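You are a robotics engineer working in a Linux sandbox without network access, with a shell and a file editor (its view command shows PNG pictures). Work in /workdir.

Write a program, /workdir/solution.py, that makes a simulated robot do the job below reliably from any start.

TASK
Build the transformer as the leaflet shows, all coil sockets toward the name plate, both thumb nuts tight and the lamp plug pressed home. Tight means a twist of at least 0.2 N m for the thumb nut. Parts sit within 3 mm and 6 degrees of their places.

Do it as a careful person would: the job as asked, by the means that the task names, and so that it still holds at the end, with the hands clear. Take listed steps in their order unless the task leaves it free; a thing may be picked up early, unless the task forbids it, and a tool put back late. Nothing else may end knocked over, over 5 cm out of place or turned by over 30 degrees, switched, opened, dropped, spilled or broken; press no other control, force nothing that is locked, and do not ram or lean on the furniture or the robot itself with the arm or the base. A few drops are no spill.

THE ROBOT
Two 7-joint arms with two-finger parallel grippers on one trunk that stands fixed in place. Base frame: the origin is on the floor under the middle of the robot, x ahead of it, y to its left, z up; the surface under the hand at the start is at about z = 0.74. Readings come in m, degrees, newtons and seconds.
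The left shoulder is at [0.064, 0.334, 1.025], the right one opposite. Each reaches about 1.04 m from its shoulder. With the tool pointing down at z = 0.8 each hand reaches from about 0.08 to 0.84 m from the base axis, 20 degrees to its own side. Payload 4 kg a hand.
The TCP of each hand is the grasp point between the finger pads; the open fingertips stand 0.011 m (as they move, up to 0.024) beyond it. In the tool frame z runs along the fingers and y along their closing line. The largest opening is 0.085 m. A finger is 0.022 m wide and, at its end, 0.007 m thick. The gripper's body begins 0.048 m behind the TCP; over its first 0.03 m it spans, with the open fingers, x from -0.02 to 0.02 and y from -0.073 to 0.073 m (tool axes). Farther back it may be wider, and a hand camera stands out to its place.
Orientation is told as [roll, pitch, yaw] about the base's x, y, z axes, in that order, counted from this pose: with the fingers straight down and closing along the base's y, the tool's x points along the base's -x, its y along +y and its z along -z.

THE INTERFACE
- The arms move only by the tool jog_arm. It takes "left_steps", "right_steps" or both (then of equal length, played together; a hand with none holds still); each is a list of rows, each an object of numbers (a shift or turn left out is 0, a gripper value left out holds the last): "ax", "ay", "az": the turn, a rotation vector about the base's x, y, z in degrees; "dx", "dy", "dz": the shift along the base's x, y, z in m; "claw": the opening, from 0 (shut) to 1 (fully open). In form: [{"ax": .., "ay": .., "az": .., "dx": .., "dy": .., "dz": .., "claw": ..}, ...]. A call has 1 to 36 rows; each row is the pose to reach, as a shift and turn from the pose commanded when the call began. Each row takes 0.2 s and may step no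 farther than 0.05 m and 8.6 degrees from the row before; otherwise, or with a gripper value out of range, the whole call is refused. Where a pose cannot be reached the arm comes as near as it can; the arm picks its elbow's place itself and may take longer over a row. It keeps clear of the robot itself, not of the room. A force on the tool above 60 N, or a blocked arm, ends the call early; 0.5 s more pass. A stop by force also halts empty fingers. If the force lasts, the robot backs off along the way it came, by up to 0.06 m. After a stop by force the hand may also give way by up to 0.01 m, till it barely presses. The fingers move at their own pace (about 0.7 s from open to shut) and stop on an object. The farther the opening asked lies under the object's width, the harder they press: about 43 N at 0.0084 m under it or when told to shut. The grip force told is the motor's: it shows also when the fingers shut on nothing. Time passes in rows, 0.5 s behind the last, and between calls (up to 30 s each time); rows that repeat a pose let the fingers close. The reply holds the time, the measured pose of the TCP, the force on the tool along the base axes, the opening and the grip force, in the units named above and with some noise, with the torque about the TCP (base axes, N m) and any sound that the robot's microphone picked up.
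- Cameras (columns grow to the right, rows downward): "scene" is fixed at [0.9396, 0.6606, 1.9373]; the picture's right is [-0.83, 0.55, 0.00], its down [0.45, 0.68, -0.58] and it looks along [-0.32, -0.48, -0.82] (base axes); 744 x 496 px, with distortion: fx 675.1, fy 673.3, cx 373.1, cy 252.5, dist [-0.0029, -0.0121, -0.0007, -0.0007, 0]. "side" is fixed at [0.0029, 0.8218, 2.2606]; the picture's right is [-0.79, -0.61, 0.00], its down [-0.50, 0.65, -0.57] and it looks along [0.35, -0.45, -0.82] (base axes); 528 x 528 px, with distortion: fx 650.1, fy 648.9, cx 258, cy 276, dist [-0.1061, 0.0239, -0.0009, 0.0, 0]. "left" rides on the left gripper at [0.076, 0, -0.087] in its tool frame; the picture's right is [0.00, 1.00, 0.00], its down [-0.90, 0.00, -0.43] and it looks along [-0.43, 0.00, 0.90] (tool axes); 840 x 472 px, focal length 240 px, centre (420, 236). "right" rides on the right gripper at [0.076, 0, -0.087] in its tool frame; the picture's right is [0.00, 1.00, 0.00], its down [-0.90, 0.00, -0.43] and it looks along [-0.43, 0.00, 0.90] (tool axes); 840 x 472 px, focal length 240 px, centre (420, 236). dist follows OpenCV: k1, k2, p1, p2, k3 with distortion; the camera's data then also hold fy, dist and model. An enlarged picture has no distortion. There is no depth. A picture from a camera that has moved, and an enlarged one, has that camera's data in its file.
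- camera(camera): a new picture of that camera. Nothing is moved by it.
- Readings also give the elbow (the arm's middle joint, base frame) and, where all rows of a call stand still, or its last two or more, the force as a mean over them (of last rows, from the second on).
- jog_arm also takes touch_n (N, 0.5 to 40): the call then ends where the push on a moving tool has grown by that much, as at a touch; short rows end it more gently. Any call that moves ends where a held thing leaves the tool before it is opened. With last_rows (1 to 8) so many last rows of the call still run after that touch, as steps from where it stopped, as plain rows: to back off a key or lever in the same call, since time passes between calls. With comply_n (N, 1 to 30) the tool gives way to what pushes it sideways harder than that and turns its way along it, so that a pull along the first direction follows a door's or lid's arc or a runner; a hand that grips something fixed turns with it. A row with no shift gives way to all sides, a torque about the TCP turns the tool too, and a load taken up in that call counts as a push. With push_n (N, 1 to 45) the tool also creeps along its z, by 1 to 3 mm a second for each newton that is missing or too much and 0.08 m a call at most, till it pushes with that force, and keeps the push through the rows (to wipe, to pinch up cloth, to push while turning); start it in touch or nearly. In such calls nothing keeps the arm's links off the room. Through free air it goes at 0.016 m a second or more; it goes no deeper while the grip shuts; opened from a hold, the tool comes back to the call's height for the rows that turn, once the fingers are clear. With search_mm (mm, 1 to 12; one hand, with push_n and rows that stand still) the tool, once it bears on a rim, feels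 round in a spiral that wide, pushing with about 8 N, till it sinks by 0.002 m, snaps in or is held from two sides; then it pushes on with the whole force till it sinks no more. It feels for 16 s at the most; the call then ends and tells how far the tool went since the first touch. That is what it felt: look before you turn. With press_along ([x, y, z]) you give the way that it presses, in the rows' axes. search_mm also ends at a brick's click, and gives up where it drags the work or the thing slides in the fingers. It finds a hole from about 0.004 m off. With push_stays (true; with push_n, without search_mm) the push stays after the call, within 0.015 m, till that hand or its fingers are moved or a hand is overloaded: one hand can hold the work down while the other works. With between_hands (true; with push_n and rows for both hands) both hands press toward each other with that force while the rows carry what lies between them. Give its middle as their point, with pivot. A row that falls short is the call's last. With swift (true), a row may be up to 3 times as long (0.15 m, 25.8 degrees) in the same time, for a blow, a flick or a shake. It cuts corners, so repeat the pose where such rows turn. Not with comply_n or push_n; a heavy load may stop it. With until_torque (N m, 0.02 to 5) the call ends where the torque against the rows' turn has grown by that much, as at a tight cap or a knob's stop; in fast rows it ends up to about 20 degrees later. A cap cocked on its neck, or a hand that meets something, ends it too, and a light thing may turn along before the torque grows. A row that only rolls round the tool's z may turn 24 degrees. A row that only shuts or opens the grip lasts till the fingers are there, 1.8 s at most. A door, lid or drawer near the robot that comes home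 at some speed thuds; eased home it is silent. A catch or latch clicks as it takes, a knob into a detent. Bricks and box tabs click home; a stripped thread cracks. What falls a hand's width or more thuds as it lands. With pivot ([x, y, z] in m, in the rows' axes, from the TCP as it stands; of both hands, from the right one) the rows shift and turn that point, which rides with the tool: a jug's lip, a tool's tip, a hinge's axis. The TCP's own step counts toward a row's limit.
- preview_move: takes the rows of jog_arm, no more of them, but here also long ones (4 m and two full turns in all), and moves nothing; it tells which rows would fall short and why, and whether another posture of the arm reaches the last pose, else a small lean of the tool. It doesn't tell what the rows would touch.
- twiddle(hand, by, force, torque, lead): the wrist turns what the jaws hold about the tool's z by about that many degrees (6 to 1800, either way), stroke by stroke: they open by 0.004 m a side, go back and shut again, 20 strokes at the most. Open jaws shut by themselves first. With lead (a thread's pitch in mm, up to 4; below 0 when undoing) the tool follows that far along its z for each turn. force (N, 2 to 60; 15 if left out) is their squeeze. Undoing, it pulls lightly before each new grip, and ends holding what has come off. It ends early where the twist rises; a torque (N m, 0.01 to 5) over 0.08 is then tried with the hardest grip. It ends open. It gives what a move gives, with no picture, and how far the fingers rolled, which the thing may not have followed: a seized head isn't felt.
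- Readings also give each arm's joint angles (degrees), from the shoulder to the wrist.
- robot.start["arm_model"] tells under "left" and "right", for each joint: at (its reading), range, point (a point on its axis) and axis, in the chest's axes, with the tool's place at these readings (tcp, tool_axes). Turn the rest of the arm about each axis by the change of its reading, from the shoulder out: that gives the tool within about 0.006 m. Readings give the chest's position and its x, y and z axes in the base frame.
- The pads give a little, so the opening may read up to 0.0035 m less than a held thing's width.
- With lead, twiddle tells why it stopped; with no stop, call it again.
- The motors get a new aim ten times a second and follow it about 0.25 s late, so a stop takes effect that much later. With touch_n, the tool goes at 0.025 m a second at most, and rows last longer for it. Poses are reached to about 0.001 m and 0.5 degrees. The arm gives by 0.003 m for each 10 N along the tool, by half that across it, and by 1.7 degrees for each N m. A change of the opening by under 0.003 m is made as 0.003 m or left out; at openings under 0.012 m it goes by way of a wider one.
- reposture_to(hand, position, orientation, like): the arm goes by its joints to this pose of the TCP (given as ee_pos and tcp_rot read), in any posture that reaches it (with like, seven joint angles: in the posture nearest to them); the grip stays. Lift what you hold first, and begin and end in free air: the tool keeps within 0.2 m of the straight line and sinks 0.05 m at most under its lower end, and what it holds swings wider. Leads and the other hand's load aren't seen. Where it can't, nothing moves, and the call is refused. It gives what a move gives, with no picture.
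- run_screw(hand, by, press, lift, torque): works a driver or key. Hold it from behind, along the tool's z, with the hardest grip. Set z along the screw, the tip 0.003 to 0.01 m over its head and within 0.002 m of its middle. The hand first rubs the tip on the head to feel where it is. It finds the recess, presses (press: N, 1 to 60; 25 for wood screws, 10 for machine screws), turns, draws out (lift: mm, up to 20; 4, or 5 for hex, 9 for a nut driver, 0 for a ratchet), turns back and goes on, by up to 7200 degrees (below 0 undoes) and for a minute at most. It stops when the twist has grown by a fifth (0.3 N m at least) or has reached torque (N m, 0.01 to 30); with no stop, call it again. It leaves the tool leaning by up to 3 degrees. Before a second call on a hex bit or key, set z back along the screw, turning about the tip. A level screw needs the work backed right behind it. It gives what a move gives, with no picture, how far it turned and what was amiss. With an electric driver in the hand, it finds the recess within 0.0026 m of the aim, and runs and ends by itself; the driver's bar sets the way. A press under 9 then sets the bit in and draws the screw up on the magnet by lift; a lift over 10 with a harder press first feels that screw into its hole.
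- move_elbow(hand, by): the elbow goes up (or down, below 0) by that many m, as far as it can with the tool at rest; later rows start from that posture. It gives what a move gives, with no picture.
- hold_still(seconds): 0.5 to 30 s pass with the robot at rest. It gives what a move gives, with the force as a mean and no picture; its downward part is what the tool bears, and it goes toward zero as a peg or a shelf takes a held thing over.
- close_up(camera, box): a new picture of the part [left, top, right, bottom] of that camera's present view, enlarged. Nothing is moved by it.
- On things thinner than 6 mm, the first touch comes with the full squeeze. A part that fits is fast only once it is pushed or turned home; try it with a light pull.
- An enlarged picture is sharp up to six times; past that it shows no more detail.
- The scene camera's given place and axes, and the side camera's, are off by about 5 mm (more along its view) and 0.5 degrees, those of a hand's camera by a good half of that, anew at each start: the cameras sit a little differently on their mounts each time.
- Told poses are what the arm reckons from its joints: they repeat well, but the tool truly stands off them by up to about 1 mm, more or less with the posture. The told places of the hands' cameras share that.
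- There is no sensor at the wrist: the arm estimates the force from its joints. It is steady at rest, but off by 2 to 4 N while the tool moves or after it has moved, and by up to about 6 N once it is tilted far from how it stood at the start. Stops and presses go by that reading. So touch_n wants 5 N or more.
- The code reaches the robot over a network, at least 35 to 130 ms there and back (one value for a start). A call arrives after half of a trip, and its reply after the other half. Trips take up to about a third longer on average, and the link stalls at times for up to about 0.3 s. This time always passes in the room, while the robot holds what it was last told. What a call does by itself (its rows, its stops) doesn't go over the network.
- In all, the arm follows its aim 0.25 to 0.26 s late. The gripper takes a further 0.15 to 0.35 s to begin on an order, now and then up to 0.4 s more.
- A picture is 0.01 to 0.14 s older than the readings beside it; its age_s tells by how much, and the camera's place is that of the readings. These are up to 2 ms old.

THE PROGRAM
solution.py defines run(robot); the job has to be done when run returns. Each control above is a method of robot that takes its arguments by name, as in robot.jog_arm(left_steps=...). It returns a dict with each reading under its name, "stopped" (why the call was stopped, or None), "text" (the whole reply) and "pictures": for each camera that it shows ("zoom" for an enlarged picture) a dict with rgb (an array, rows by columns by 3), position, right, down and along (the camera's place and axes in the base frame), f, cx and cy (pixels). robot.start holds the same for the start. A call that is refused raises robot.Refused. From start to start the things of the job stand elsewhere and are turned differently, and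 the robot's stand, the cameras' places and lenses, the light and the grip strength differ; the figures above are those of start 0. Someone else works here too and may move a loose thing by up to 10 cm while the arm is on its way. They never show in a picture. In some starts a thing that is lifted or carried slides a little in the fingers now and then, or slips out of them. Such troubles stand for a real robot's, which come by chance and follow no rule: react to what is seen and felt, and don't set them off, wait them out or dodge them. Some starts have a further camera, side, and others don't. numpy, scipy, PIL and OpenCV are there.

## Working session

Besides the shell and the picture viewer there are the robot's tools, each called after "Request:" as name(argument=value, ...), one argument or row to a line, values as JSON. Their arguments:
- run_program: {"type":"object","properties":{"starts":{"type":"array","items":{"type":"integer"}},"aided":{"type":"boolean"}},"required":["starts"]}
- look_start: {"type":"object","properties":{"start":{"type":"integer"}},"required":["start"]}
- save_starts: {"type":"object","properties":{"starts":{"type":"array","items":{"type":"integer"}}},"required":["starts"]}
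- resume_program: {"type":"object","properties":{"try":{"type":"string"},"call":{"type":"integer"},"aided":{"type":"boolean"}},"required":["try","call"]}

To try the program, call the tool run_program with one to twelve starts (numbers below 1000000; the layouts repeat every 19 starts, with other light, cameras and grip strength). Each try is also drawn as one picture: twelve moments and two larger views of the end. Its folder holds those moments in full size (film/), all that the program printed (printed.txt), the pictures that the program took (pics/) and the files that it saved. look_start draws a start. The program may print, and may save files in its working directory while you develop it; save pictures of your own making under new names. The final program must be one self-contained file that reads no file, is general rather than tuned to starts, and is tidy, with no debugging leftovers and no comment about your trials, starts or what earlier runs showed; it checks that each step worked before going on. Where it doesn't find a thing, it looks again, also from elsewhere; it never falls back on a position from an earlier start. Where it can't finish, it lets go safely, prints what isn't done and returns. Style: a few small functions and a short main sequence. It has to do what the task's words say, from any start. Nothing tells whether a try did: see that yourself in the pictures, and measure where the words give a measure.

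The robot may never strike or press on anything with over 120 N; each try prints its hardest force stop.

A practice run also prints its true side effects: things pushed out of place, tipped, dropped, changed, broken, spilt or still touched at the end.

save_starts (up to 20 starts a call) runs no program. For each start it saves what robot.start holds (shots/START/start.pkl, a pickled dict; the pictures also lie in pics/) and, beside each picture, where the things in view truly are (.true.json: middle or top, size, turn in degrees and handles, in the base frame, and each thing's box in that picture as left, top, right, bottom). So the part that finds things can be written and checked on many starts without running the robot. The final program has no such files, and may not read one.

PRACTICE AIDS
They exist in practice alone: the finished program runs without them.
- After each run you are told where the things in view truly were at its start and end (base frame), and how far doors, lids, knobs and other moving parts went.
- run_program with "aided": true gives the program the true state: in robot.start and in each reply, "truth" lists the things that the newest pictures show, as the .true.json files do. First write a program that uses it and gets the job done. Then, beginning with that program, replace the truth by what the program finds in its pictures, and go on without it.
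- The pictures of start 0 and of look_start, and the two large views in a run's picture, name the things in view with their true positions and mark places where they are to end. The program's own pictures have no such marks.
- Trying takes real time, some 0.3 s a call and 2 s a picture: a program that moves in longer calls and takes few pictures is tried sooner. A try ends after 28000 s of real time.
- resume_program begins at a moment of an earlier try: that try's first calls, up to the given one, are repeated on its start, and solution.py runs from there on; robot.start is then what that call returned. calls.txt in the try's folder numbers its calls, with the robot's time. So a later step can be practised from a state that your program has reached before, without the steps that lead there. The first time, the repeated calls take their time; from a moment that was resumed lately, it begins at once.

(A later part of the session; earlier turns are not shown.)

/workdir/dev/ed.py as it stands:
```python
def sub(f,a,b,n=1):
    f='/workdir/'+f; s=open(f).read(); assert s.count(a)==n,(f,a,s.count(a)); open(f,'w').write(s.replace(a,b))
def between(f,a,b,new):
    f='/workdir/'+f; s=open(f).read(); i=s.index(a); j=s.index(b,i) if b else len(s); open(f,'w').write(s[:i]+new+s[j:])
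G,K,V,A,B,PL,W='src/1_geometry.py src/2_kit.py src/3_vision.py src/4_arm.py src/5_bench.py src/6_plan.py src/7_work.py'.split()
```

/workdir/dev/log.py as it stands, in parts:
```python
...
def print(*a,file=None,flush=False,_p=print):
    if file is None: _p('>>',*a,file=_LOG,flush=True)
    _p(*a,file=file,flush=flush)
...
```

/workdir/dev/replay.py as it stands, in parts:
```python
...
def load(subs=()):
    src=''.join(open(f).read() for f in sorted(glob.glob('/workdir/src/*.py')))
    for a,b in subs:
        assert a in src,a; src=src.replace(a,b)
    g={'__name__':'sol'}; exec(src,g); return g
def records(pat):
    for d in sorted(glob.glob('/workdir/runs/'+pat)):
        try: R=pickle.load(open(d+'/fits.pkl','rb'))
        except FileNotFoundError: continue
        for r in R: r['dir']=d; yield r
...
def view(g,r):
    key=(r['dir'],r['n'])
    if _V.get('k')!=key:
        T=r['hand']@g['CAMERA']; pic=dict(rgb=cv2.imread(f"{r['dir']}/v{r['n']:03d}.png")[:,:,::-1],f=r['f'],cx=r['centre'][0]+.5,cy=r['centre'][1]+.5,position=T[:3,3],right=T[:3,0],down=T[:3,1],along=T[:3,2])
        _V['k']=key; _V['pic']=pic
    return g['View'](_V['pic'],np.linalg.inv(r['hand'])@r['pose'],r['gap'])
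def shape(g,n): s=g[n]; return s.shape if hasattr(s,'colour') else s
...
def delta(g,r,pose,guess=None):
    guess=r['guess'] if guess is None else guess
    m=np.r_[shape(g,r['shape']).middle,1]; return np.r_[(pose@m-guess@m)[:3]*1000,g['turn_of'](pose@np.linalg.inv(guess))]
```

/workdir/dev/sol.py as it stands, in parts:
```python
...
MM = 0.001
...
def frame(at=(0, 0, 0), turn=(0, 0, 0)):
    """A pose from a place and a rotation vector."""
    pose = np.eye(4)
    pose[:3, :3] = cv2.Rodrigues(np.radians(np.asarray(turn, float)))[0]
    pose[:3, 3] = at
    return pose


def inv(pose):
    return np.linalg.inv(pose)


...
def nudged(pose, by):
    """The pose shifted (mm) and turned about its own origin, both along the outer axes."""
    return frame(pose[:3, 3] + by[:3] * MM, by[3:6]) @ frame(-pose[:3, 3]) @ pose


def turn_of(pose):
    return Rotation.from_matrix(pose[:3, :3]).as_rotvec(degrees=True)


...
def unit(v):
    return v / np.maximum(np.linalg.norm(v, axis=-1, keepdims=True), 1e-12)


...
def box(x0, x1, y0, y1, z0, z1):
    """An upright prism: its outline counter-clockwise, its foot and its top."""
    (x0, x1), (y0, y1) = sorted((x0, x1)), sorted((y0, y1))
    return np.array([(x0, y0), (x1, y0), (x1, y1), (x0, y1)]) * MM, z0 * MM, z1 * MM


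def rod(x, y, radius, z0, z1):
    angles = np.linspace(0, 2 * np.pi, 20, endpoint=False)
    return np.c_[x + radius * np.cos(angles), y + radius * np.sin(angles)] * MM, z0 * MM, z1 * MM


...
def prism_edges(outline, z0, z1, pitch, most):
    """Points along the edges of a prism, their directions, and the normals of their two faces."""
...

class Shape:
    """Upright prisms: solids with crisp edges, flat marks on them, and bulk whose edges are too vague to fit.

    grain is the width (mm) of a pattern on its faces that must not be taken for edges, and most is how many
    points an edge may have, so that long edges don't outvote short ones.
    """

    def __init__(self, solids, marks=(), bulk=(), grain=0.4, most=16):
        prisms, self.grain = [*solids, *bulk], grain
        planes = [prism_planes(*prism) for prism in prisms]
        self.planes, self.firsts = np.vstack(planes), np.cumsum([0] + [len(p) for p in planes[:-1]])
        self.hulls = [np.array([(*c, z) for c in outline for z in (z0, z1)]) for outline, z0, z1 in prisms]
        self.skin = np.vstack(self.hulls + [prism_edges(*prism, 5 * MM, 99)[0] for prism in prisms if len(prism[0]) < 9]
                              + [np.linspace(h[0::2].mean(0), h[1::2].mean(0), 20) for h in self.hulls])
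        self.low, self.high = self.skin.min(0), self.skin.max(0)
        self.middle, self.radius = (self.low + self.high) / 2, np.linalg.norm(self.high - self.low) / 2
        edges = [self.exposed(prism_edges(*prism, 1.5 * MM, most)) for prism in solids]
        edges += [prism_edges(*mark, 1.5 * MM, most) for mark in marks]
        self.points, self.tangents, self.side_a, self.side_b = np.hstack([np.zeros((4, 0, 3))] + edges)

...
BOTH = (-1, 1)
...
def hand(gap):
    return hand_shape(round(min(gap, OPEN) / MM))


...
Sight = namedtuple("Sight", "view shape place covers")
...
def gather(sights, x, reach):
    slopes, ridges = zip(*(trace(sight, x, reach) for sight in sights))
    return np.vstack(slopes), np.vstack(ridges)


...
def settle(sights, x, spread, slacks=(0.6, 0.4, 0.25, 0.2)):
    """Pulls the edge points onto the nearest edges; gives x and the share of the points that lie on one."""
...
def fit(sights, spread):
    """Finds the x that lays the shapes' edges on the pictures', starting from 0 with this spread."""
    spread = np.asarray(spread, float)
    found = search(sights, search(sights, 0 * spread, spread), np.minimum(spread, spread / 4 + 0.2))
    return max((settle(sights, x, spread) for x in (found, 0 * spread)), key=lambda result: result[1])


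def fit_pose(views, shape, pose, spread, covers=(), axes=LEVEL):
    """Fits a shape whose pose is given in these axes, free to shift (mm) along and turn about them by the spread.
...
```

View /tmp/m.jpg

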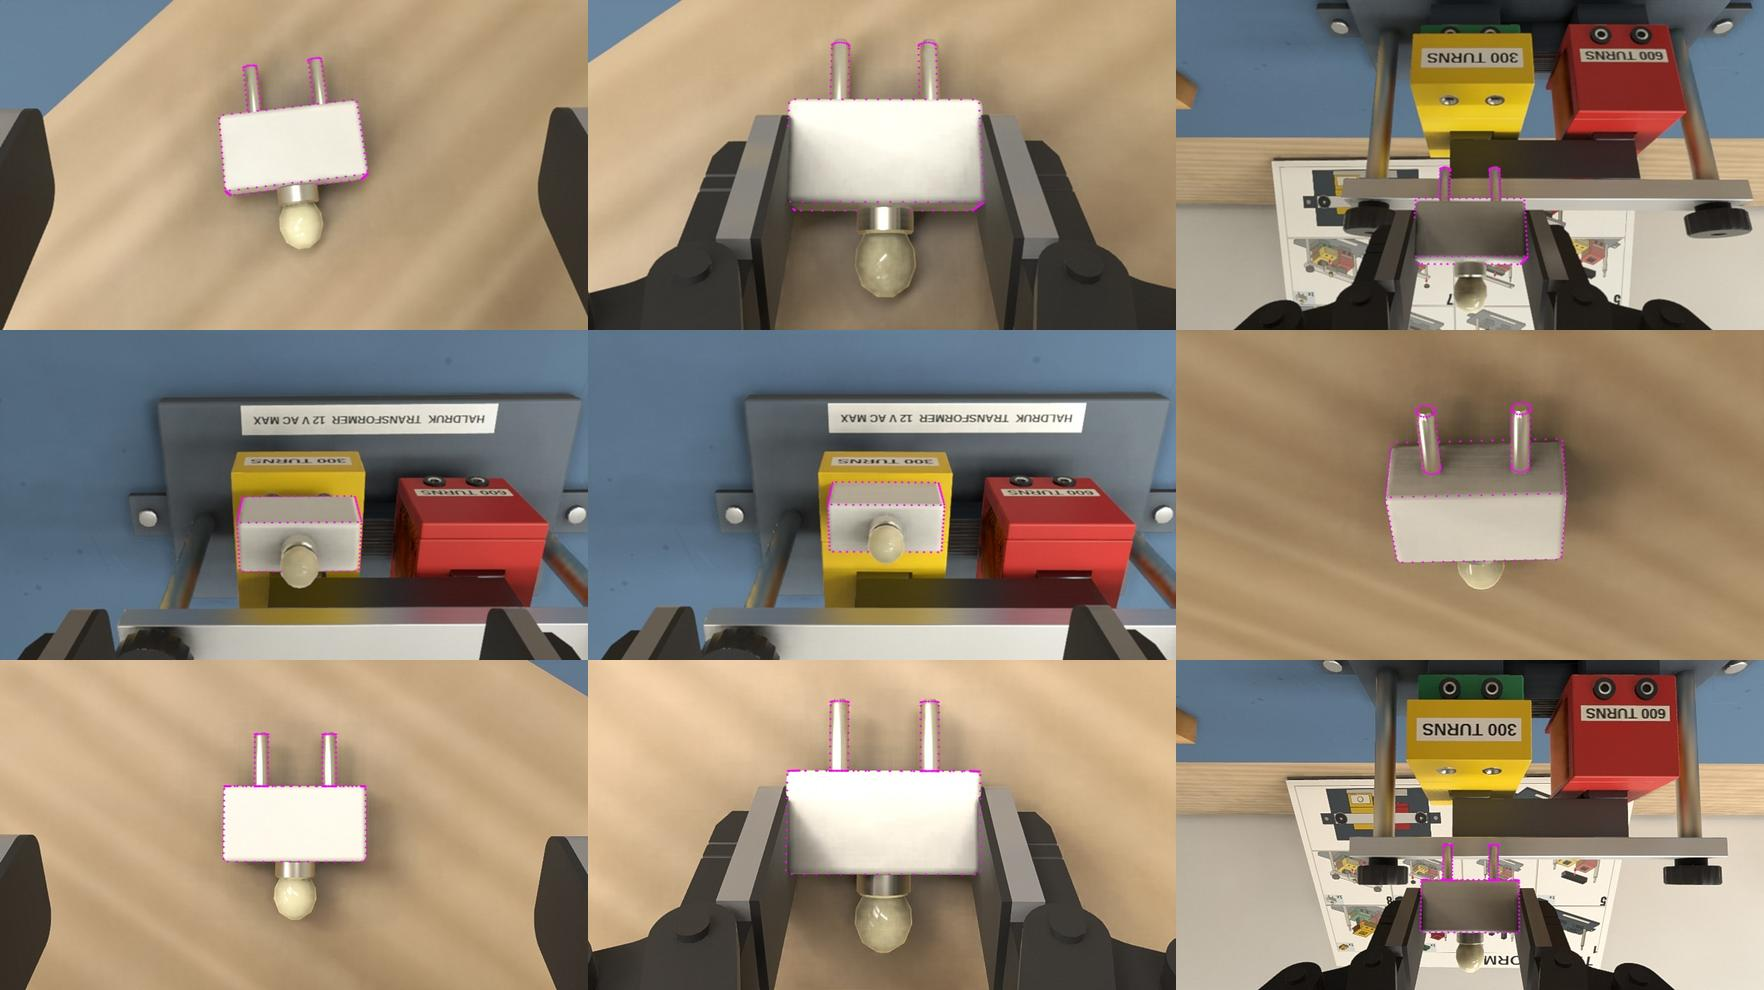

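```bash
cd /workdir && awk '/^== lamp plug/{f=1} f' runs/021_start40/log.txt | grep -E "push_n|truth lamp plug|touch_n': 6|in seat" | sed -E 's/ q\[[^]]*\]//; s/, .press_along.: \[0, 0, -1\]//' | cut -c1-200 | tail -42; awk '/^== lamp plug/{f=1} f' runs/021_start45/log.txt | grep -E "push_n|truth lamp plug|truth yellow|touch_n': 18|in seat|best" | sed -E 's/ q\[[^]]*\]//; s/, .press_along.: \[0, 0, -1\]//' | cut -c1-260 | sed -n 6,32p
```

```text
       truth lamp plug (544, -146, 851) 90.0 (38, 18, 51) {'tilt': 1, 'foot_top_z': [0.825, 0.877]}
       truth lamp plug (544, -146, 841) 90.0 (38, 18, 51) {'tilt': 2, 'foot_top_z': [0.816, 0.867]}
       truth lamp plug (544, -144, 836) 88.0 (38, 18, 51) {'tilt': 4, 'foot_top_z': [0.809, 0.862]}
  #223 t826.8 l jog_3 {'push_n': 15, 'search_mm': 4} -> [ 526.8 -143.7  845.9] [ -3.7 -62.8   1.6] F[ 0.7  2.7 -1.7] M[ 0.07 -0.46 -0.14] g38.0/48.0 L0.43 the left tool went since the first touch: [-0
       truth lamp plug (545, -144, 836) 89.0 (38, 18, 51) {'tilt': 2, 'foot_top_z': [0.81, 0.863]}
   in seat [-0.1  0.6  5.9] [-0.3  -0.33  0.44]
       truth lamp plug (545, -145, 836) 89.0 (38, 18, 51) {'tilt': 1, 'foot_top_z': [0.81, 0.862]}
  #230 t841.4 l jog_14 {'touch_n': 6} -> [ 546.  -145.3  869.8] [-0.3 -0.  -0.4] F[0.1 0.6 5.2] M[ 0.13  0.11 -0.04] g19.6/0.0 L0.30 
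  #231 t844.0 l jog_10 {'push_n': 20} -> [ 545.5 -146.4  869. ] [-0.4 -0.3 -0.2] F[-3.2  3.3 19.5] M[0.16 0.13 0.02] g19.6/1.3 L0.30 
       truth lamp plug (545, -146, 835) 89.0 (38, 18, 51) {'tilt': 0, 'foot_top_z': [0.81, 0.861]}
  #232 t846.5 l jog_10 {'push_n': 25} -> [ 545.6 -146.9  868.8] [-0.3 -0.3  0. ] F[-5.2  5.3 24.1] M[0.3  0.19 0.15] g20.0/2.1 L0.30 
  #233 t849.1 l jog_10 {'push_n': 30} -> [ 545.8 -146.7  868.5] [-0.4 -0.4  0.1] F[-6.1  5.3 29.7] M[0.34 0.17 0.21] g20.0/2.4 L0.30 
       truth lamp plug (545, -146, 834) 89.0 (38, 18, 51) {'tilt': 1, 'foot_top_z': [0.809, 0.86]}
  #234 t851.7 l jog_10 {'push_n': 35} -> [ 545.8 -147.   868.1] [-0.4 -0.5  0.2] F[-7.6  6.7 34.9] M[0.44 0.23 0.26] g20.4/3.5 L0.30 
       truth lamp plug (545, -146, 834) 90.0 (38, 18, 51) {'tilt': 1, 'foot_top_z': [0.809, 0.86]}
  #235 t854.3 l jog_10 {'push_n': 40} -> [ 545.7 -147.4  867.5] [-0.4 -0.6  0.4] F[-8.9  8.1 39.8] M[0.49 0.22 0.33] g20.4/4.1 L0.30 
  #236 t856.8 l jog_10 {'push_n': 45} -> [ 545.6 -147.6  867.1] [-0.4 -0.7  0.5] F[-10.6   9.8  44.9] M[0.59 0.24 0.36] g20.8/5.9 L0.30 
       truth lamp plug (546, -144, 835) 89.0 (38, 18, 51) {'tilt': 1, 'foot_top_z': [0.809, 0.861]}
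   in seat [ 0.  -0.1  5. ] [-0.01 -0.51  0.06]
   in seat [ 0.  -0.1  5.2] [-0.03 -0.54  0.08]
  #244 t870.8 l jog_13 {'touch_n': 6} -> [ 545.8 -145.8  868.5] [0.1 0.3 0.3] F[-1.1  4.   3.7] M[-0.41  0.15  0.02] g20.4/0.0 L0.31 
       truth lamp plug (546, -145, 834) 89.0 (38, 18, 51) {'tilt': 0, 'foot_top_z': [0.809, 0.86]}
  #245 t873.4 l jog_10 {'push_n': 20} -> [ 545.8 -147.   868. ] [ 0.  -0.   0.4] F[-5.6  6.4 19.9] M[-0.18  0.23  0.11] g20.8/1.7 L0.31 
  #246 t875.9 l jog_10 {'push_n': 25} -> [ 546.9 -147.5  867.8] [-0.1 -0.1  0.6] F[-6.   6.8 24.9] M[-0.1   0.08  0.12] g18.0/5.3 L0.31 
  #247 t878.5 l jog_10 {'push_n': 30} -> [ 546.7 -147.5  867.7] [-0.1 -0.3  0.6] F[-7.7  8.3 29.9] M[-0.1   0.12  0.21] g18.0/5.7 L0.31 
  #248 t881.1 l jog_10 {'push_n': 35} -> [ 546.6 -147.6  867.5] [-0.2 -0.4  0.7] F[-9.   9.7 34.8] M[-0.06  0.15  0.25] g18.0/5.5 L0.31 
  #249 t883.6 l jog_10 {'push_n': 40} -> [ 546.6 -147.8  867.4] [-0.2 -0.4  0.9] F[-10.4  11.1  39.8] M[0.05 0.18 0.3 ] g18.0/5.5 L0.31 
  #250 t886.2 l jog_10 {'push_n': 45} -> [ 546.7 -147.9  867. ] [-0.1 -0.5  1. ] F[-11.8  12.4  45. ] M[0.15 0.19 0.37] g18.4/6.0 L0.31 
       truth lamp plug (546, -145, 835) 89.0 (38, 18, 51) {'tilt': 0, 'foot_top_z': [0.809, 0.86]}
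   in seat [ 0.  -0.2  4.7] [ 0.08 -0.51 -0.16]
   in seat [ 0.1 -0.2  4.5] [ 0.07 -0.52 -0.12]
  #258 t899.9 l jog_13 {'touch_n': 6} -> [ 546.4 -145.5  868.3] [ 0.  -0.5 -0.3] F[-0.2  1.7  4.3] M[0.07 0.07 0.07] g20.4/0.5 L0.31 
  #259 t902.5 l jog_10 {'push_n': 20} -> [ 545.9 -146.2  867.7] [-0.1 -0.7 -0.2] F[-5.1  5.3 19.6] M[0.23 0.1  0.15] g20.4/2.0 L0.31 
       truth lamp plug (546, -146, 834) 90.0 (38, 18, 51) {'tilt': 0, 'foot_top_z': [0.808, 0.86]}
  #260 t905.0 l jog_10 {'push_n': 25} -> [ 546.2 -146.5  867.6] [-0.3 -0.4  0.1] F[-6.4  6.3 24.8] M[0.26 0.09 0.23] g20.8/2.9 L0.31 
  #261 t907.6 l jog_10 {'push_n': 30} -> [ 546.5 -145.9  867.3] [-0.2 -0.4  0.2] F[-8.1  8.9 29.5] M[0.32 0.05 0.3 ] g18.4/6.4 L0.31 
  #262 t910.2 l jog_10 {'push_n': 35} -> [ 546.4 -145.9  867.2] [-0.2 -0.5  0.3] F[-9.5  9.5 34.6] M[0.36 0.1  0.32] g18.4/6.7 L0.31 
  #263 t912.7 l jog_10 {'push_n': 40} -> [ 546.4 -146.   867.1] [-0.3 -0.6  0.3] F[-11.   11.1  39.6] M[0.44 0.16 0.34] g18.4/6.5 L0.31 
       truth lamp plug (545, -147, 830) 90.0 (38, 18, 51) {'tilt': 1, 'foot_top_z': [0.804, 0.855]}
  #264 t915.3 l jog_10 {'push_n': 45} -> [ 547.3 -146.5  863.3] [-0.4 -0.8  0.2] F[-11.2  12.   45.1] M[0.31 0.18 0.22] g18.4/6.3 L0.31 heard: snap 
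       truth lamp plug (546, -145, 831) 90.0 (38, 18, 51) {'tilt': 1, 'foot_top_z': [0.805, 0.856]}
   in seat [ 0.  -0.1  0.9] [-0.   -0.45 -0.01]
       truth lamp plug (537, 4, 877) 90.0 (38, 18, 51) {'tilt': 6, 'foot_top_z': [0.851, 0.903]}
     best PLUG of 5 #1 q=0.55 e=50/6 [ 2.9 -0.1 36.2] [179.94  52.1    0.03] d=[-0.93 -0.1   2.  ] 0.3s
       truth lamp plug (536, 6, 853) 90.0 (38, 18, 51) {'tilt': 7, 'foot_top_z': [0.827, 0.88]}
       truth yellow coil (571, 5, 809) -90.0 (48, 76, 24) {'tilt': 4, 'foot_top_z': [0.794, 0.823]}
       truth lamp plug (535, 5, 844) 89.0 (38, 18, 51) {'tilt': 7, 'foot_top_z': [0.818, 0.871]}
  #241 t885.8 l jog_9 {'touch_n': 18} -> [519.2   4.6 856.3] [ -0.3 -52.   -0.5] F[-5.4  0.2 13.1] M[0.17 0.3  0.05] g38.0/45.9 L0.50 
       truth yellow coil (571, 4, 809) -89.0 (48, 76, 24) {'tilt': 3, 'foot_top_z': [0.794, 0.823]}
       truth lamp plug (532, -1, 844) 86.0 (38, 18, 51) {'tilt': 6, 'foot_top_z': [0.818, 0.87]}
  #242 t902.6 l jog_3 {'push_n': 15, 'search_mm': 4} -> [516.6  -0.5 855.6] [ -0.2 -52.6  -3.3] F[ 0.8 -0.4  9.5] M[ 0.17 -0.15 -0.05] g38.0/45.9 L0.49 the left tool went since the first touch: [-0.0028, -0.0051, -0.0006] 
       truth yellow coil (572, 4, 808) -90.0 (48, 76, 24) {'tilt': 0, 'foot_top_z': [0.796, 0.82]}
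       truth lamp plug (530, -1, 862) 86.0 (38, 18, 51) {'tilt': 5, 'foot_top_z': [0.836, 0.888]}
       truth lamp plug (533, -1, 868) 86.0 (38, 18, 51) {'tilt': 6, 'foot_top_z': [0.841, 0.894]}
       truth lamp plug (535, 5, 877) 90.0 (38, 18, 51) {'tilt': 5, 'foot_top_z': [0.851, 0.904]}
     best PLUG of 5 #0 q=0.50 e=31/-10 [ 3.1 -0.1 35.5] [-179.95   53.68    0.03] d=[ 0.04 -0.02 -0.47] 0.2s
       truth lamp plug (537, 3, 853) 90.0 (38, 18, 51) {'tilt': 7, 'foot_top_z': [0.826, 0.879]}
       truth yellow coil (572, 4, 809) -89.0 (48, 76, 24) {'tilt': 3, 'foot_top_z': [0.795, 0.823]}
       truth lamp plug (536, 4, 844) 90.0 (38, 18, 51) {'tilt': 6, 'foot_top_z': [0.818, 0.871]}
  #248 t912.0 l jog_9 {'touch_n': 18} -> [520.4   3.4 855.8] [ -0.2 -53.2   0.4] F[-5.   1.7 14.2] M[ 0.14  0.28 -0.1 ] g38.0/45.6 L0.50 
       truth yellow coil (571, 4, 808) -89.0 (48, 76, 24) {'tilt': 3, 'foot_top_z': [0.794, 0.822]}
       truth lamp plug (534, -2, 844) 86.0 (38, 18, 51) {'tilt': 5, 'foot_top_z': [0.818, 0.87]}
  #249 t928.8 l jog_3 {'push_n': 15, 'search_mm': 4} -> [517.8  -1.4 855.5] [ -0.3 -53.6  -3.6] F[-0.7 -1.2  9.7] M[0.19 0.08 0.03] g38.0/45.6 L0.49 the left tool went since the first touch: [-0.0026, -0.0049, -0.0005] 
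       truth lamp plug (532, 0, 862) 86.0 (38, 18, 51) {'tilt': 5, 'foot_top_z': [0.836, 0.888]}
       truth lamp plug (534, -2, 867) 86.0 (38, 18, 51) {'tilt': 5, 'foot_top_z': [0.841, 0.893]}
       truth lamp plug (534, 5, 877) 90.0 (38, 18, 51) {'tilt': 5, 'foot_top_z': [0.851, 0.904]}
     best PLUG of 5 #0 q=0.60 e=40/-4 [ 3.4 -0.1 34.7] [-179.88   55.1     0.14] d=[ 0.19  0.01 -0.67] 0.2s
       truth lamp plug (538, 4, 852) 90.0 (38, 18, 51) {'tilt': 6, 'foot_top_z': [0.826, 0.879]}
       truth yellow coil (572, 4, 809) -90.0 (48, 76, 24) {'tilt': 4, 'foot_top_z': [0.794, 0.823]}
```

```bash
cd /workdir && cat > dev/hold2.py <<'E'
from replay import *
np.set_printoptions(precision=1,suppress=True,linewidth=200)
g=load(eval(sys.argv[3]) if len(sys.argv)>3 else ()); globals().update({k:g[k] for k in 'frame inv turn_of fit_pose best_fit Y apart'.split()})
KEPT=(0.15,0.15,0.15,0.3,0.3,0.3)
for d in sorted(glob.glob('/workdir/runs/'+sys.argv[1])):
    R=list(records(d.split('/')[-1])); groups=[]
    for r in R:
        if groups and groups[-1][0]['n']==r['n'] and groups[-1][0]['shape']==r['shape']: groups[-1].append(r)
        else: groups.append([r])
    table=None; hold=None
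    for G in groups:
        r=G[0]; best=max(G,key=lambda r:r['result'][2])['result']
        if sys.argv[2]!='all' and r['shape'] not in sys.argv[2].split(','): continue
        if tuple(r['spread'])==g['ON_TABLE']: table=best[0]; hold=None; continue
        if tuple(r['spread'])!=(2, 0.3, 2, 0.4, 4, 0.4): continue
        v=view(g,r); S=shape(g,r['shape']); tag='hover'
        if hold is None:
            m=inv(v.hand)@table@inv(r['guess']); hold=frame(m[:3,3]*[1,0,1],turn_of(m)*Y)@r['guess']; tag='pick '
        k=fit_pose([v],S,hold,KEPT,axes=v.hand)
        sl=[(s,fit_pose([v],S,frame(-s*1e-3*v.hand[2,:3]*[1,0,1])@hold,KEPT,axes=v.hand)) for s in range(2,12,2)]
        s,b=max(sl,key=lambda e:e[1].evidence)
        lo=fit_pose([v],S,hold,(2, 0.3, 2, 0.4, 4, 0.4),axes=v.hand)
        print(d[-2:],r['shape'][:4].ljust(4),tag,f"kept q{k.quality:.2f} e{k.evidence:3.0f}",delta(g,r,k.pose,hold)[[0,2,4]],f"| slid{s} q{b.quality:.2f} e{b.evidence:3.0f} | loose q{lo.quality:.2f} e{lo.evidence:3.0f}",delta(g,r,lo.pose,hold)[[0,2,4]],'SLID' if b.quality>k.quality+.1 else '')
        hold=(b if b.quality>k.quality+.1 else k).pose
E
cd dev && time python3 hold2.py '021_*' PLUG | cut -c1-170
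```

```text
19 PLUG pick  kept q0.62 e 57 [-0.1  0.  -0. ] | slid2 q0.73 e 58 | loose q0.74 e 52 [-1.3  1.6 -0.3] SLID
19 PLUG hover kept q0.55 e 43 [0. 0. 0.] | slid2 q0.37 e 13 | loose q0.54 e 43 [ 0.3 -0.3  1. ] 
26 PLUG pick  kept q0.80 e 36 [-0.4 -0.3 -0.2] | slid2 q0.33 e 13 | loose q0.83 e 43 [-2.1  1.9 -1.7] 
26 PLUG hover kept q0.81 e 38 [-0.1 -0.1 -0. ] | slid2 q0.67 e 38 | loose q0.82 e 36 [ 0.5 -0.8 -0.1] 
34 PLUG pick  kept q0.73 e 48 [-0.4 -0.2  0. ] | slid2 q0.42 e 13 | loose q0.86 e 48 [-1.3  0.6 -1.2] 
34 PLUG hover kept q0.66 e 38 [-0.1 -0.1 -0. ] | slid2 q0.59 e 34 | loose q0.63 e 31 [-1.1  1.4 -2.4] 
38 PLUG pick  kept q0.52 e 49 [0.1 0.1 0. ] | slid2 q0.66 e 49 | loose q0.70 e 49 [-1.1  1.9 -0.4] SLID
38 PLUG hover kept q0.57 e 43 [0.1 0.1 0. ] | slid2 q0.46 e 34 | loose q0.63 e 50 [ 1.5 -0.9 -3.1] 
39 PLUG pick  kept q0.90 e 41 [-0.4 -0.2 -0.3] | slid2 q0.42 e 17 | loose q0.89 e 39 [-1.4  0.8 -1.4] 
39 PLUG hover kept q0.74 e 36 [-0.1 -0.2 -0.1] | slid2 q0.61 e 36 | loose q0.79 e 35 [ 0.6 -1.2 -0.2] 
40 PLUG pick  kept q0.54 e 43 [ 0.2  0.2 -0.2] | slid2 q0.56 e 49 | loose q0.60 e 44 [-0.5  1.1 -1.6] 
40 PLUG hover kept q0.51 e 33 [-0.  0. -0.] | slid4 q0.38 e 17 | loose q0.62 e 56 [-0.6  1.2  1.2] 
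41 PLUG pick  kept q0.62 e 77 [-0.1 -0.1  0.2] | slid2 q0.56 e 83 | loose q0.75 e 83 [-0.3  0.8  3.3] 
41 PLUG pick  kept q0.77 e 86 [-0.2 -0.1  0. ] | slid2 q0.79 e 86 | loose q0.78 e 85 [-1.1  1.3  0.8] 
41 PLUG hover kept q0.49 e 55 [-0.1 -0.  -0. ] | slid2 q0.22 e -6 | loose q0.57 e 55 [-0.7  1.  -0.8] 
42 PLUG pick  kept q0.57 e 46 [-0.2 -0.1 -0.1] | slid2 q0.36 e 15 | loose q0.85 e 46 [-2.2  2.2 -2.1] 
42 PLUG hover kept q0.81 e 37 [-0.3 -0.2 -0.1] | slid4 q0.63 e 38 | loose q0.71 e 27 [-1.9  2.3 -2.8] 
43 PLUG pick  kept q0.67 e 56 [-0.  0.  0.] | slid2 q0.69 e 70 | loose q0.70 e 69 [-0.8  1.2  0.7] 
43 PLUG hover kept q0.69 e 56 [-0.   0.   0.1] | slid2 q0.35 e  8 | loose q0.70 e 59 [ 0.2  0.4 -2.3] 
44 PLUG pick  kept q0.69 e 30 [-0.   0.1  0. ] | slid2 q0.31 e  8 | loose q0.71 e 39 [-2.1  2.7 -0.8] 
44 PLUG hover kept q0.80 e 34 [-0.1 -0.   0.7] | slid2 q0.82 e 36 | loose q0.82 e 34 [-0.2 -0.   2.1] 
45 PLUG pick  kept q0.60 e 60 [0.1 0.1 0. ] | slid2 q0.65 e 67 | loose q0.75 e 60 [-1.3  2.2 -1. ] 
45 PLUG hover kept q0.52 e 47 [0.2 0.1 0. ] | slid4 q0.35 e 12 | loose q0.59 e 43 [-0.8  1.5  3.1] 
45 PLUG hover kept q0.58 e 46 [ 0.   0.  -0.1] | slid2 q0.31 e  7 | loose q0.64 e 40 [ 0.3 -0.3 -1.2] 
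45 PLUG hover kept q0.61 e 45 [-0.  -0.1  0.2] | slid2 q0.35 e  6 | loose q0.64 e 42 [ 0.8 -1.3 -0.1] 
45 PLUG pick  kept q0.52 e 56 [ 0.   0.1 -0. ] | slid2 q0.41 e 49 | loose q0.55 e 64 [-0.8  0.8 -1.7] 
45 PLUG pick  kept q0.67 e 62 [0. 0. 0.] | slid2 q0.66 e 70 | loose q0.79 e 73 [-2.1  3.9  4.4] 
45 PLUG hover kept q0.39 e 18 [-0.1 -0.   0. ] | slid4 q0.33 e 11 | loose q0.53 e 35 [-2.6  4.6  4.2] 
46 PLUG pick  kept q0.54 e 44 [-0.2 -0.2 -0.1] | slid2 q0.35 e  6 | loose q0.69 e 51 [-1.7  1.3 -0.6] 
46 PLUG pick  kept q0.35 e 11 [-0.2 -0.2 -0.1] | slid2 q0.33 e 29 | loose q0.80 e 38 [-2.4  6.7 -3.1] 
46 PLUG hover kept q0.22 e  2 [0.1 0.1 0.2] | slid10 q0.43 e 10 | loose q0.76 e 29 [-0.5  4.   0.1] SLID
real	0m10.254s
user	0m19.721s
sys	0m0.095s
```

```bash
cd /workdir && python3 - <<'E'
import cv2,numpy as np
fs=[('021_start46',246,'f'),('021_start38',214,'v'),('021_start40',207,'v'),('021_start26',None,'v')]
import glob
out=[]
a=cv2.imread('runs/021_start46/f246_PLUG.jpg'); out.append(cv2.resize(a[60:400,200:640],None,fx=2,fy=2,interpolation=cv2.INTER_CUBIC))
a=cv2.imread('runs/021_start38/v214.png'); out.append(cv2.resize(a[110:450,200:640],None,fx=2,fy=2,interpolation=cv2.INTER_CUBIC))
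a=cv2.imread('runs/021_start34/v219.png'); out.append(cv2.resize(a[60:400,200:640],None,fx=2,fy=2,interpolation=cv2.INTER_CUBIC))
a=cv2.imread('runs/021_start34/v212.png'); out.append(cv2.resize(a[60:400,200:640],None,fx=2,fy=2,interpolation=cv2.INTER_CUBIC))
cv2.imwrite('/tmp/m.jpg',np.vstack([np.hstack(out[:2]),np.hstack(out[2:])]))
E
```

```text
(no output)
```

View /tmp/m.jpg

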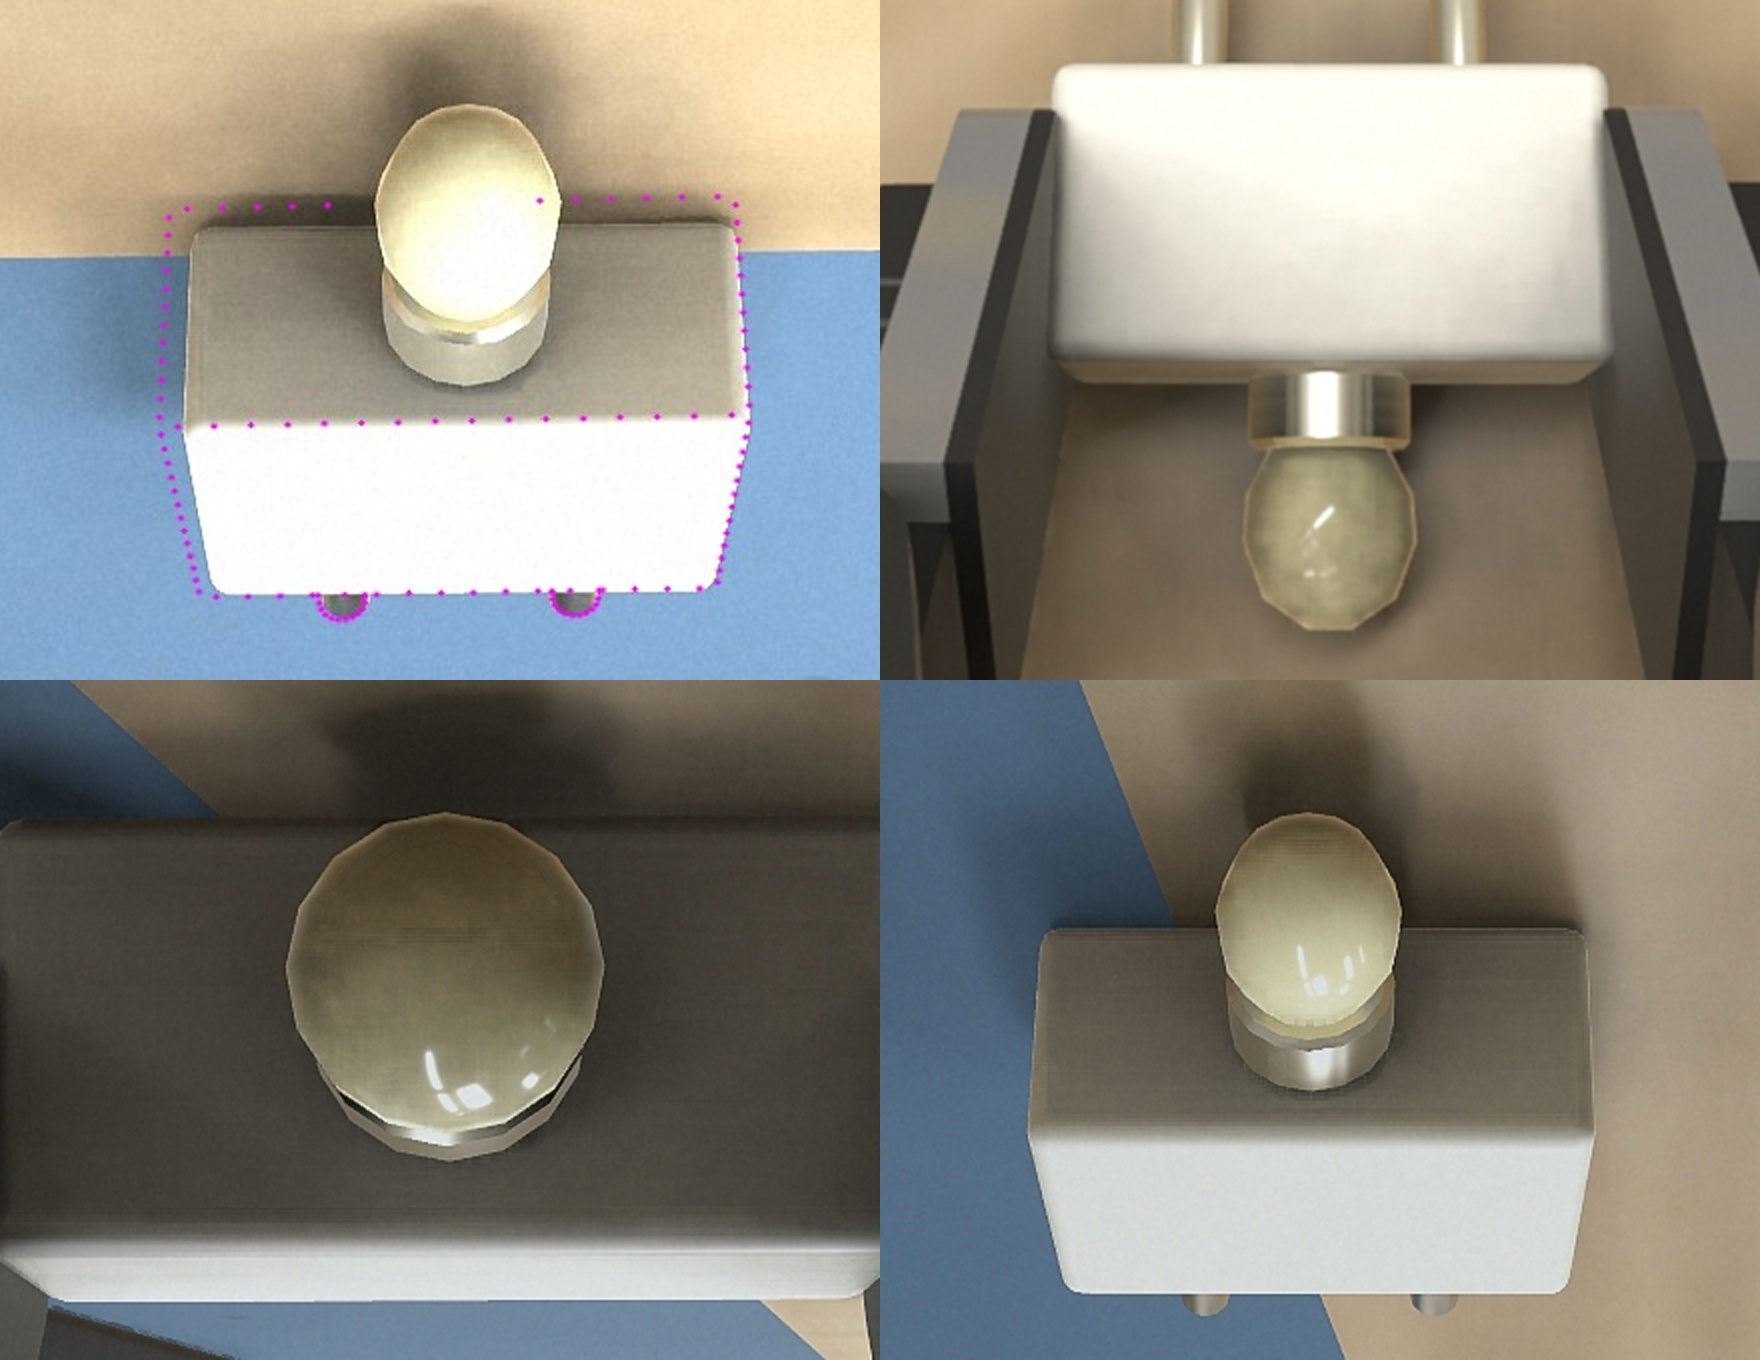

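```bash
cd /workdir/dev && cat > e3.py <<'E'
from ed import *
sub(G,'''def rod(x, y, radius, z0, z1):
    angles = np.linspace(0, 2 * np.pi, 20, endpoint=False)''','''def rod(x, y, radius, z0, z1):
    angles = np.linspace(0, 2 * np.pi, 20 if radius > 2 else 10, endpoint=False)''')
sub(G,'''class Shape:
    """Upright prisms: solids with crisp edges, flat marks on them, and bulk whose edges are too vague to fit.

    grain is the width (mm) of a pattern on its faces that must not be taken for edges, and most is how many
    points an edge may have, so that long edges don't outvote short ones.
    """

    def __init__(self, solids, marks=(), bulk=(), grain=0.4, most=16):''','''def egg_edges(z, radius, half_height):
    """The same for a fine mesh on an upright egg."""
    radii, rows = np.array([radius, radius, half_height]), []
    for up, about in product(range(-30, 80, 15), range(0, 360, 15)):
        out, east, north = (frame(turn=about * Z) @ frame(turn=-up * Y))[:3, :3].T
        rows += [((z * Z + out * radii) * MM, *unit(np.array([along * radii, (out + aside) / radii, (out - aside) / radii])))
                 for along, aside in ((east, 0.13 * north), (north, 0.13 * east * np.cos(np.radians(up))))]
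    return np.array(rows).transpose(1, 0, 2)


class Shape:
    """Upright prisms: solids with crisp edges, flat marks on them, and bulk whose edges are too vague to fit.

    grain is the width (mm) of a pattern on its faces that must not be taken for edges, and most is how many
    points an edge may have, so that long edges don't outvote short ones.
    """

    def __init__(self, solids, marks=(), bulk=(), eggs=(), grain=0.4, most=16):''')
sub(G,'''        edges += [prism_edges(*mark, 1.5 * MM, most) for mark in marks]''','''        edges += [prism_edges(*mark, 1.5 * MM, most) for mark in marks] + [egg_edges(*egg) for egg in eggs]''')
E
python3 e3.py; cat > plugfit.py <<'E'
from replay import *
np.set_printoptions(precision=2,suppress=True,linewidth=200)
g=load(); globals().update({k:g[k] for k in 'frame inv turn_of fit_pose Y apart Shape box rod BOTH Sight settle nudged gather'.split()})
P=dict(hx=8.7,hy=18.7,z0=0.2,z1=19.8,pin=1.9,pl=14.5,cr=5.5,cz=25,ez=29,er=5.6,eh=7)
def mk(hx,hy,z0,z1,pin,pl,cr,cz,ez,er,eh):
    return Shape([box(-hx,hx,-hy,hy,z0,z1),rod(0,0,cr,z1,cz)]+[rod(0,s*9.5,pin,-pl,z0) for s in BOTH],bulk=[rod(0,0,3.8,cz,34)],eggs=[(ez,er,eh)],most=26)
D=[]
for pat in('021_*',):
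  groups={}
  for r in records(pat):
    if r['shape']=='PLUG': groups.setdefault((r['dir'],r['n']),[]).append(r)
  for G in groups.values():
    r=max(G,key=lambda r:r['result'][2])
    if r['result'][1]>.68 and not r['more'] and tuple(r['spread']) in(g['ON_TABLE'],g['GUIDED']): D.append((r,view(g,r)))
print(len(D))
def score(P,show=False):
    S=mk(**P); qs=[]
    for r,v in D:
        pose=r['result'][0]; sg=[Sight(v,S,lambda x:nudged(pose,x),[v.fingers]+[(shape(g,n),p) for n,p in r['covers'] if n in('YOKE','BAR')])]
        sp=np.array((2,2,.15,.1,.1,2) if tuple(r['spread'])==g['ON_TABLE'] else (.2,.2,1,.3,.3,1))
        x,q=settle(sg,np.zeros(6),sp); ri=gather(sg,x,.9)[1]; t=np.arange(ri.shape[1])*.1-.9
        qs.append((ri*np.exp(-.5*(t/.2)**2)).max(1).mean())
        if show: print(r['dir'][-2:],r['n'],f'{q:.2f}',x)
    return np.mean(qs)
best=score(P); print(best)
for step in(.6,.3,.15):
    for k in P:
        for s in(step,-step):
            while True:
                Q={**P,k:P[k]+s*(.3 if k=='pin' else 1)}
                if Q['pin']>2: break
                q=score(Q)
                if q>best+1e-4: best,P=q,Q
                else: break
    print(round(best,3),{k:round(v,2) for k,v in P.items()},flush=True)
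score(P,1)
E
time python3 plugfit.py | cut -c1-200 | head -50
```

```text
33
0.5344247941370512
0.562 {'hx': 8.7, 'hy': 18.7, 'z0': 0.2, 'z1': 19.8, 'pin': 1.9, 'pl': 14.5, 'cr': 5.5, 'cz': 25, 'ez': 30.8, 'er': 5.6, 'eh': 7}
0.592 {'hx': 8.7, 'hy': 19.0, 'z0': -0.1, 'z1': 19.8, 'pin': 1.99, 'pl': 14.5, 'cr': 5.5, 'cz': 24.7, 'ez': 30.2, 'er': 5.9, 'eh': 7.3}
0.609 {'hx': 8.7, 'hy': 18.85, 'z0': -0.1, 'z1': 19.8, 'pin': 1.99, 'pl': 14.5, 'cr': 5.5, 'cz': 24.85, 'ez': 30.2, 'er': 5.9, 'eh': 7.45}
19 242 0.73 [-0.03  0.02 -0.03 -0.01 -0.02 -0.03]
19 268 0.69 [-0.07 -0.02  0.24  0.04 -0.26 -0.01]
19 280 0.77 [-0.03  0.    0.21  0.06 -0.18  0.01]
26 318 0.68 [ 0.01  0.06 -0.01 -0.02  0.   -0.02]
26 348 0.71 [-0.04 -0.01  0.18  0.05 -0.31 -0.01]
34 193 0.74 [-0.03 -0.18  0.02 -0.    0.   -0.05]
34 212 0.81 [ 0.01  0.04 -0.06 -0.03  0.01  0.01]
38 232 0.71 [ 0.1  -0.07  0.    0.04  0.27 -0.02]
38 240 0.74 [-0.06 -0.    0.28  0.03 -0.17 -0.02]
39 263 0.81 [-0.1   0.12 -0.03 -0.04 -0.02 -0.1 ]
39 304 0.77 [-0.02  0.02  0.18 -0.03 -0.2   0.05]
40 228 0.67 [-0.05  0.06  0.26 -0.22 -0.14  0.05]
40 240 0.79 [-0.04  0.    0.21 -0.   -0.16  0.  ]
40 242 0.79 [-0.03 -0.01  0.23 -0.02 -0.13 -0.01]
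40 254 0.77 [-0.05 -0.01  0.23  0.07 -0.16 -0.02]
40 256 0.77 [-0.06 -0.03  0.36  0.07 -0.16 -0.06]
40 268 0.78 [-0.02 -0.01  0.23  0.01 -0.09  0.  ]
41 349 0.75 [-0.06 -0.    0.01  0.    0.01  0.02]
41 368 0.76 [0.01 0.   0.17 0.02 0.07 0.05]
41 383 0.77 [-0.03 -0.01  0.25  0.04 -0.1  -0.01]
42 221 0.70 [ 0.02  0.01  0.01 -0.    0.01  0.24]
42 252 0.68 [-0.06 -0.03  0.25  0.05 -0.25 -0.  ]
43 200 0.77 [ 0.08 -0.16 -0.04  0.    0.    0.21]
43 203 0.72 [-0.09  0.2   0.01 -0.    0.    0.05]
43 223 0.80 [ 0.03  0.04  0.16 -0.03  0.04  0.03]
43 233 0.76 [-0.03  0.02  0.27  0.02 -0.13 -0.05]
44 201 0.71 [ 0.01  0.12 -0.04 -0.01  0.    0.  ]
44 218 0.78 [ 0.02  0.02  0.25 -0.    0.04  0.03]
44 235 0.77 [-0.04 -0.    0.19  0.03 -0.13 -0.06]
45 230 0.73 [0.04 0.2  0.01 0.   0.   0.01]
45 319 0.75 [-0.15  0.02  0.02 -0.    0.    0.05]
45 354 0.74 [-0.06 -0.01  0.27  0.04 -0.24  0.03]
46 232 0.77 [-0.08 -0.13 -0.02  0.02 -0.01  0.01]
real	0m28.557s
user	0m28.479s
sys	0m0.279s
```

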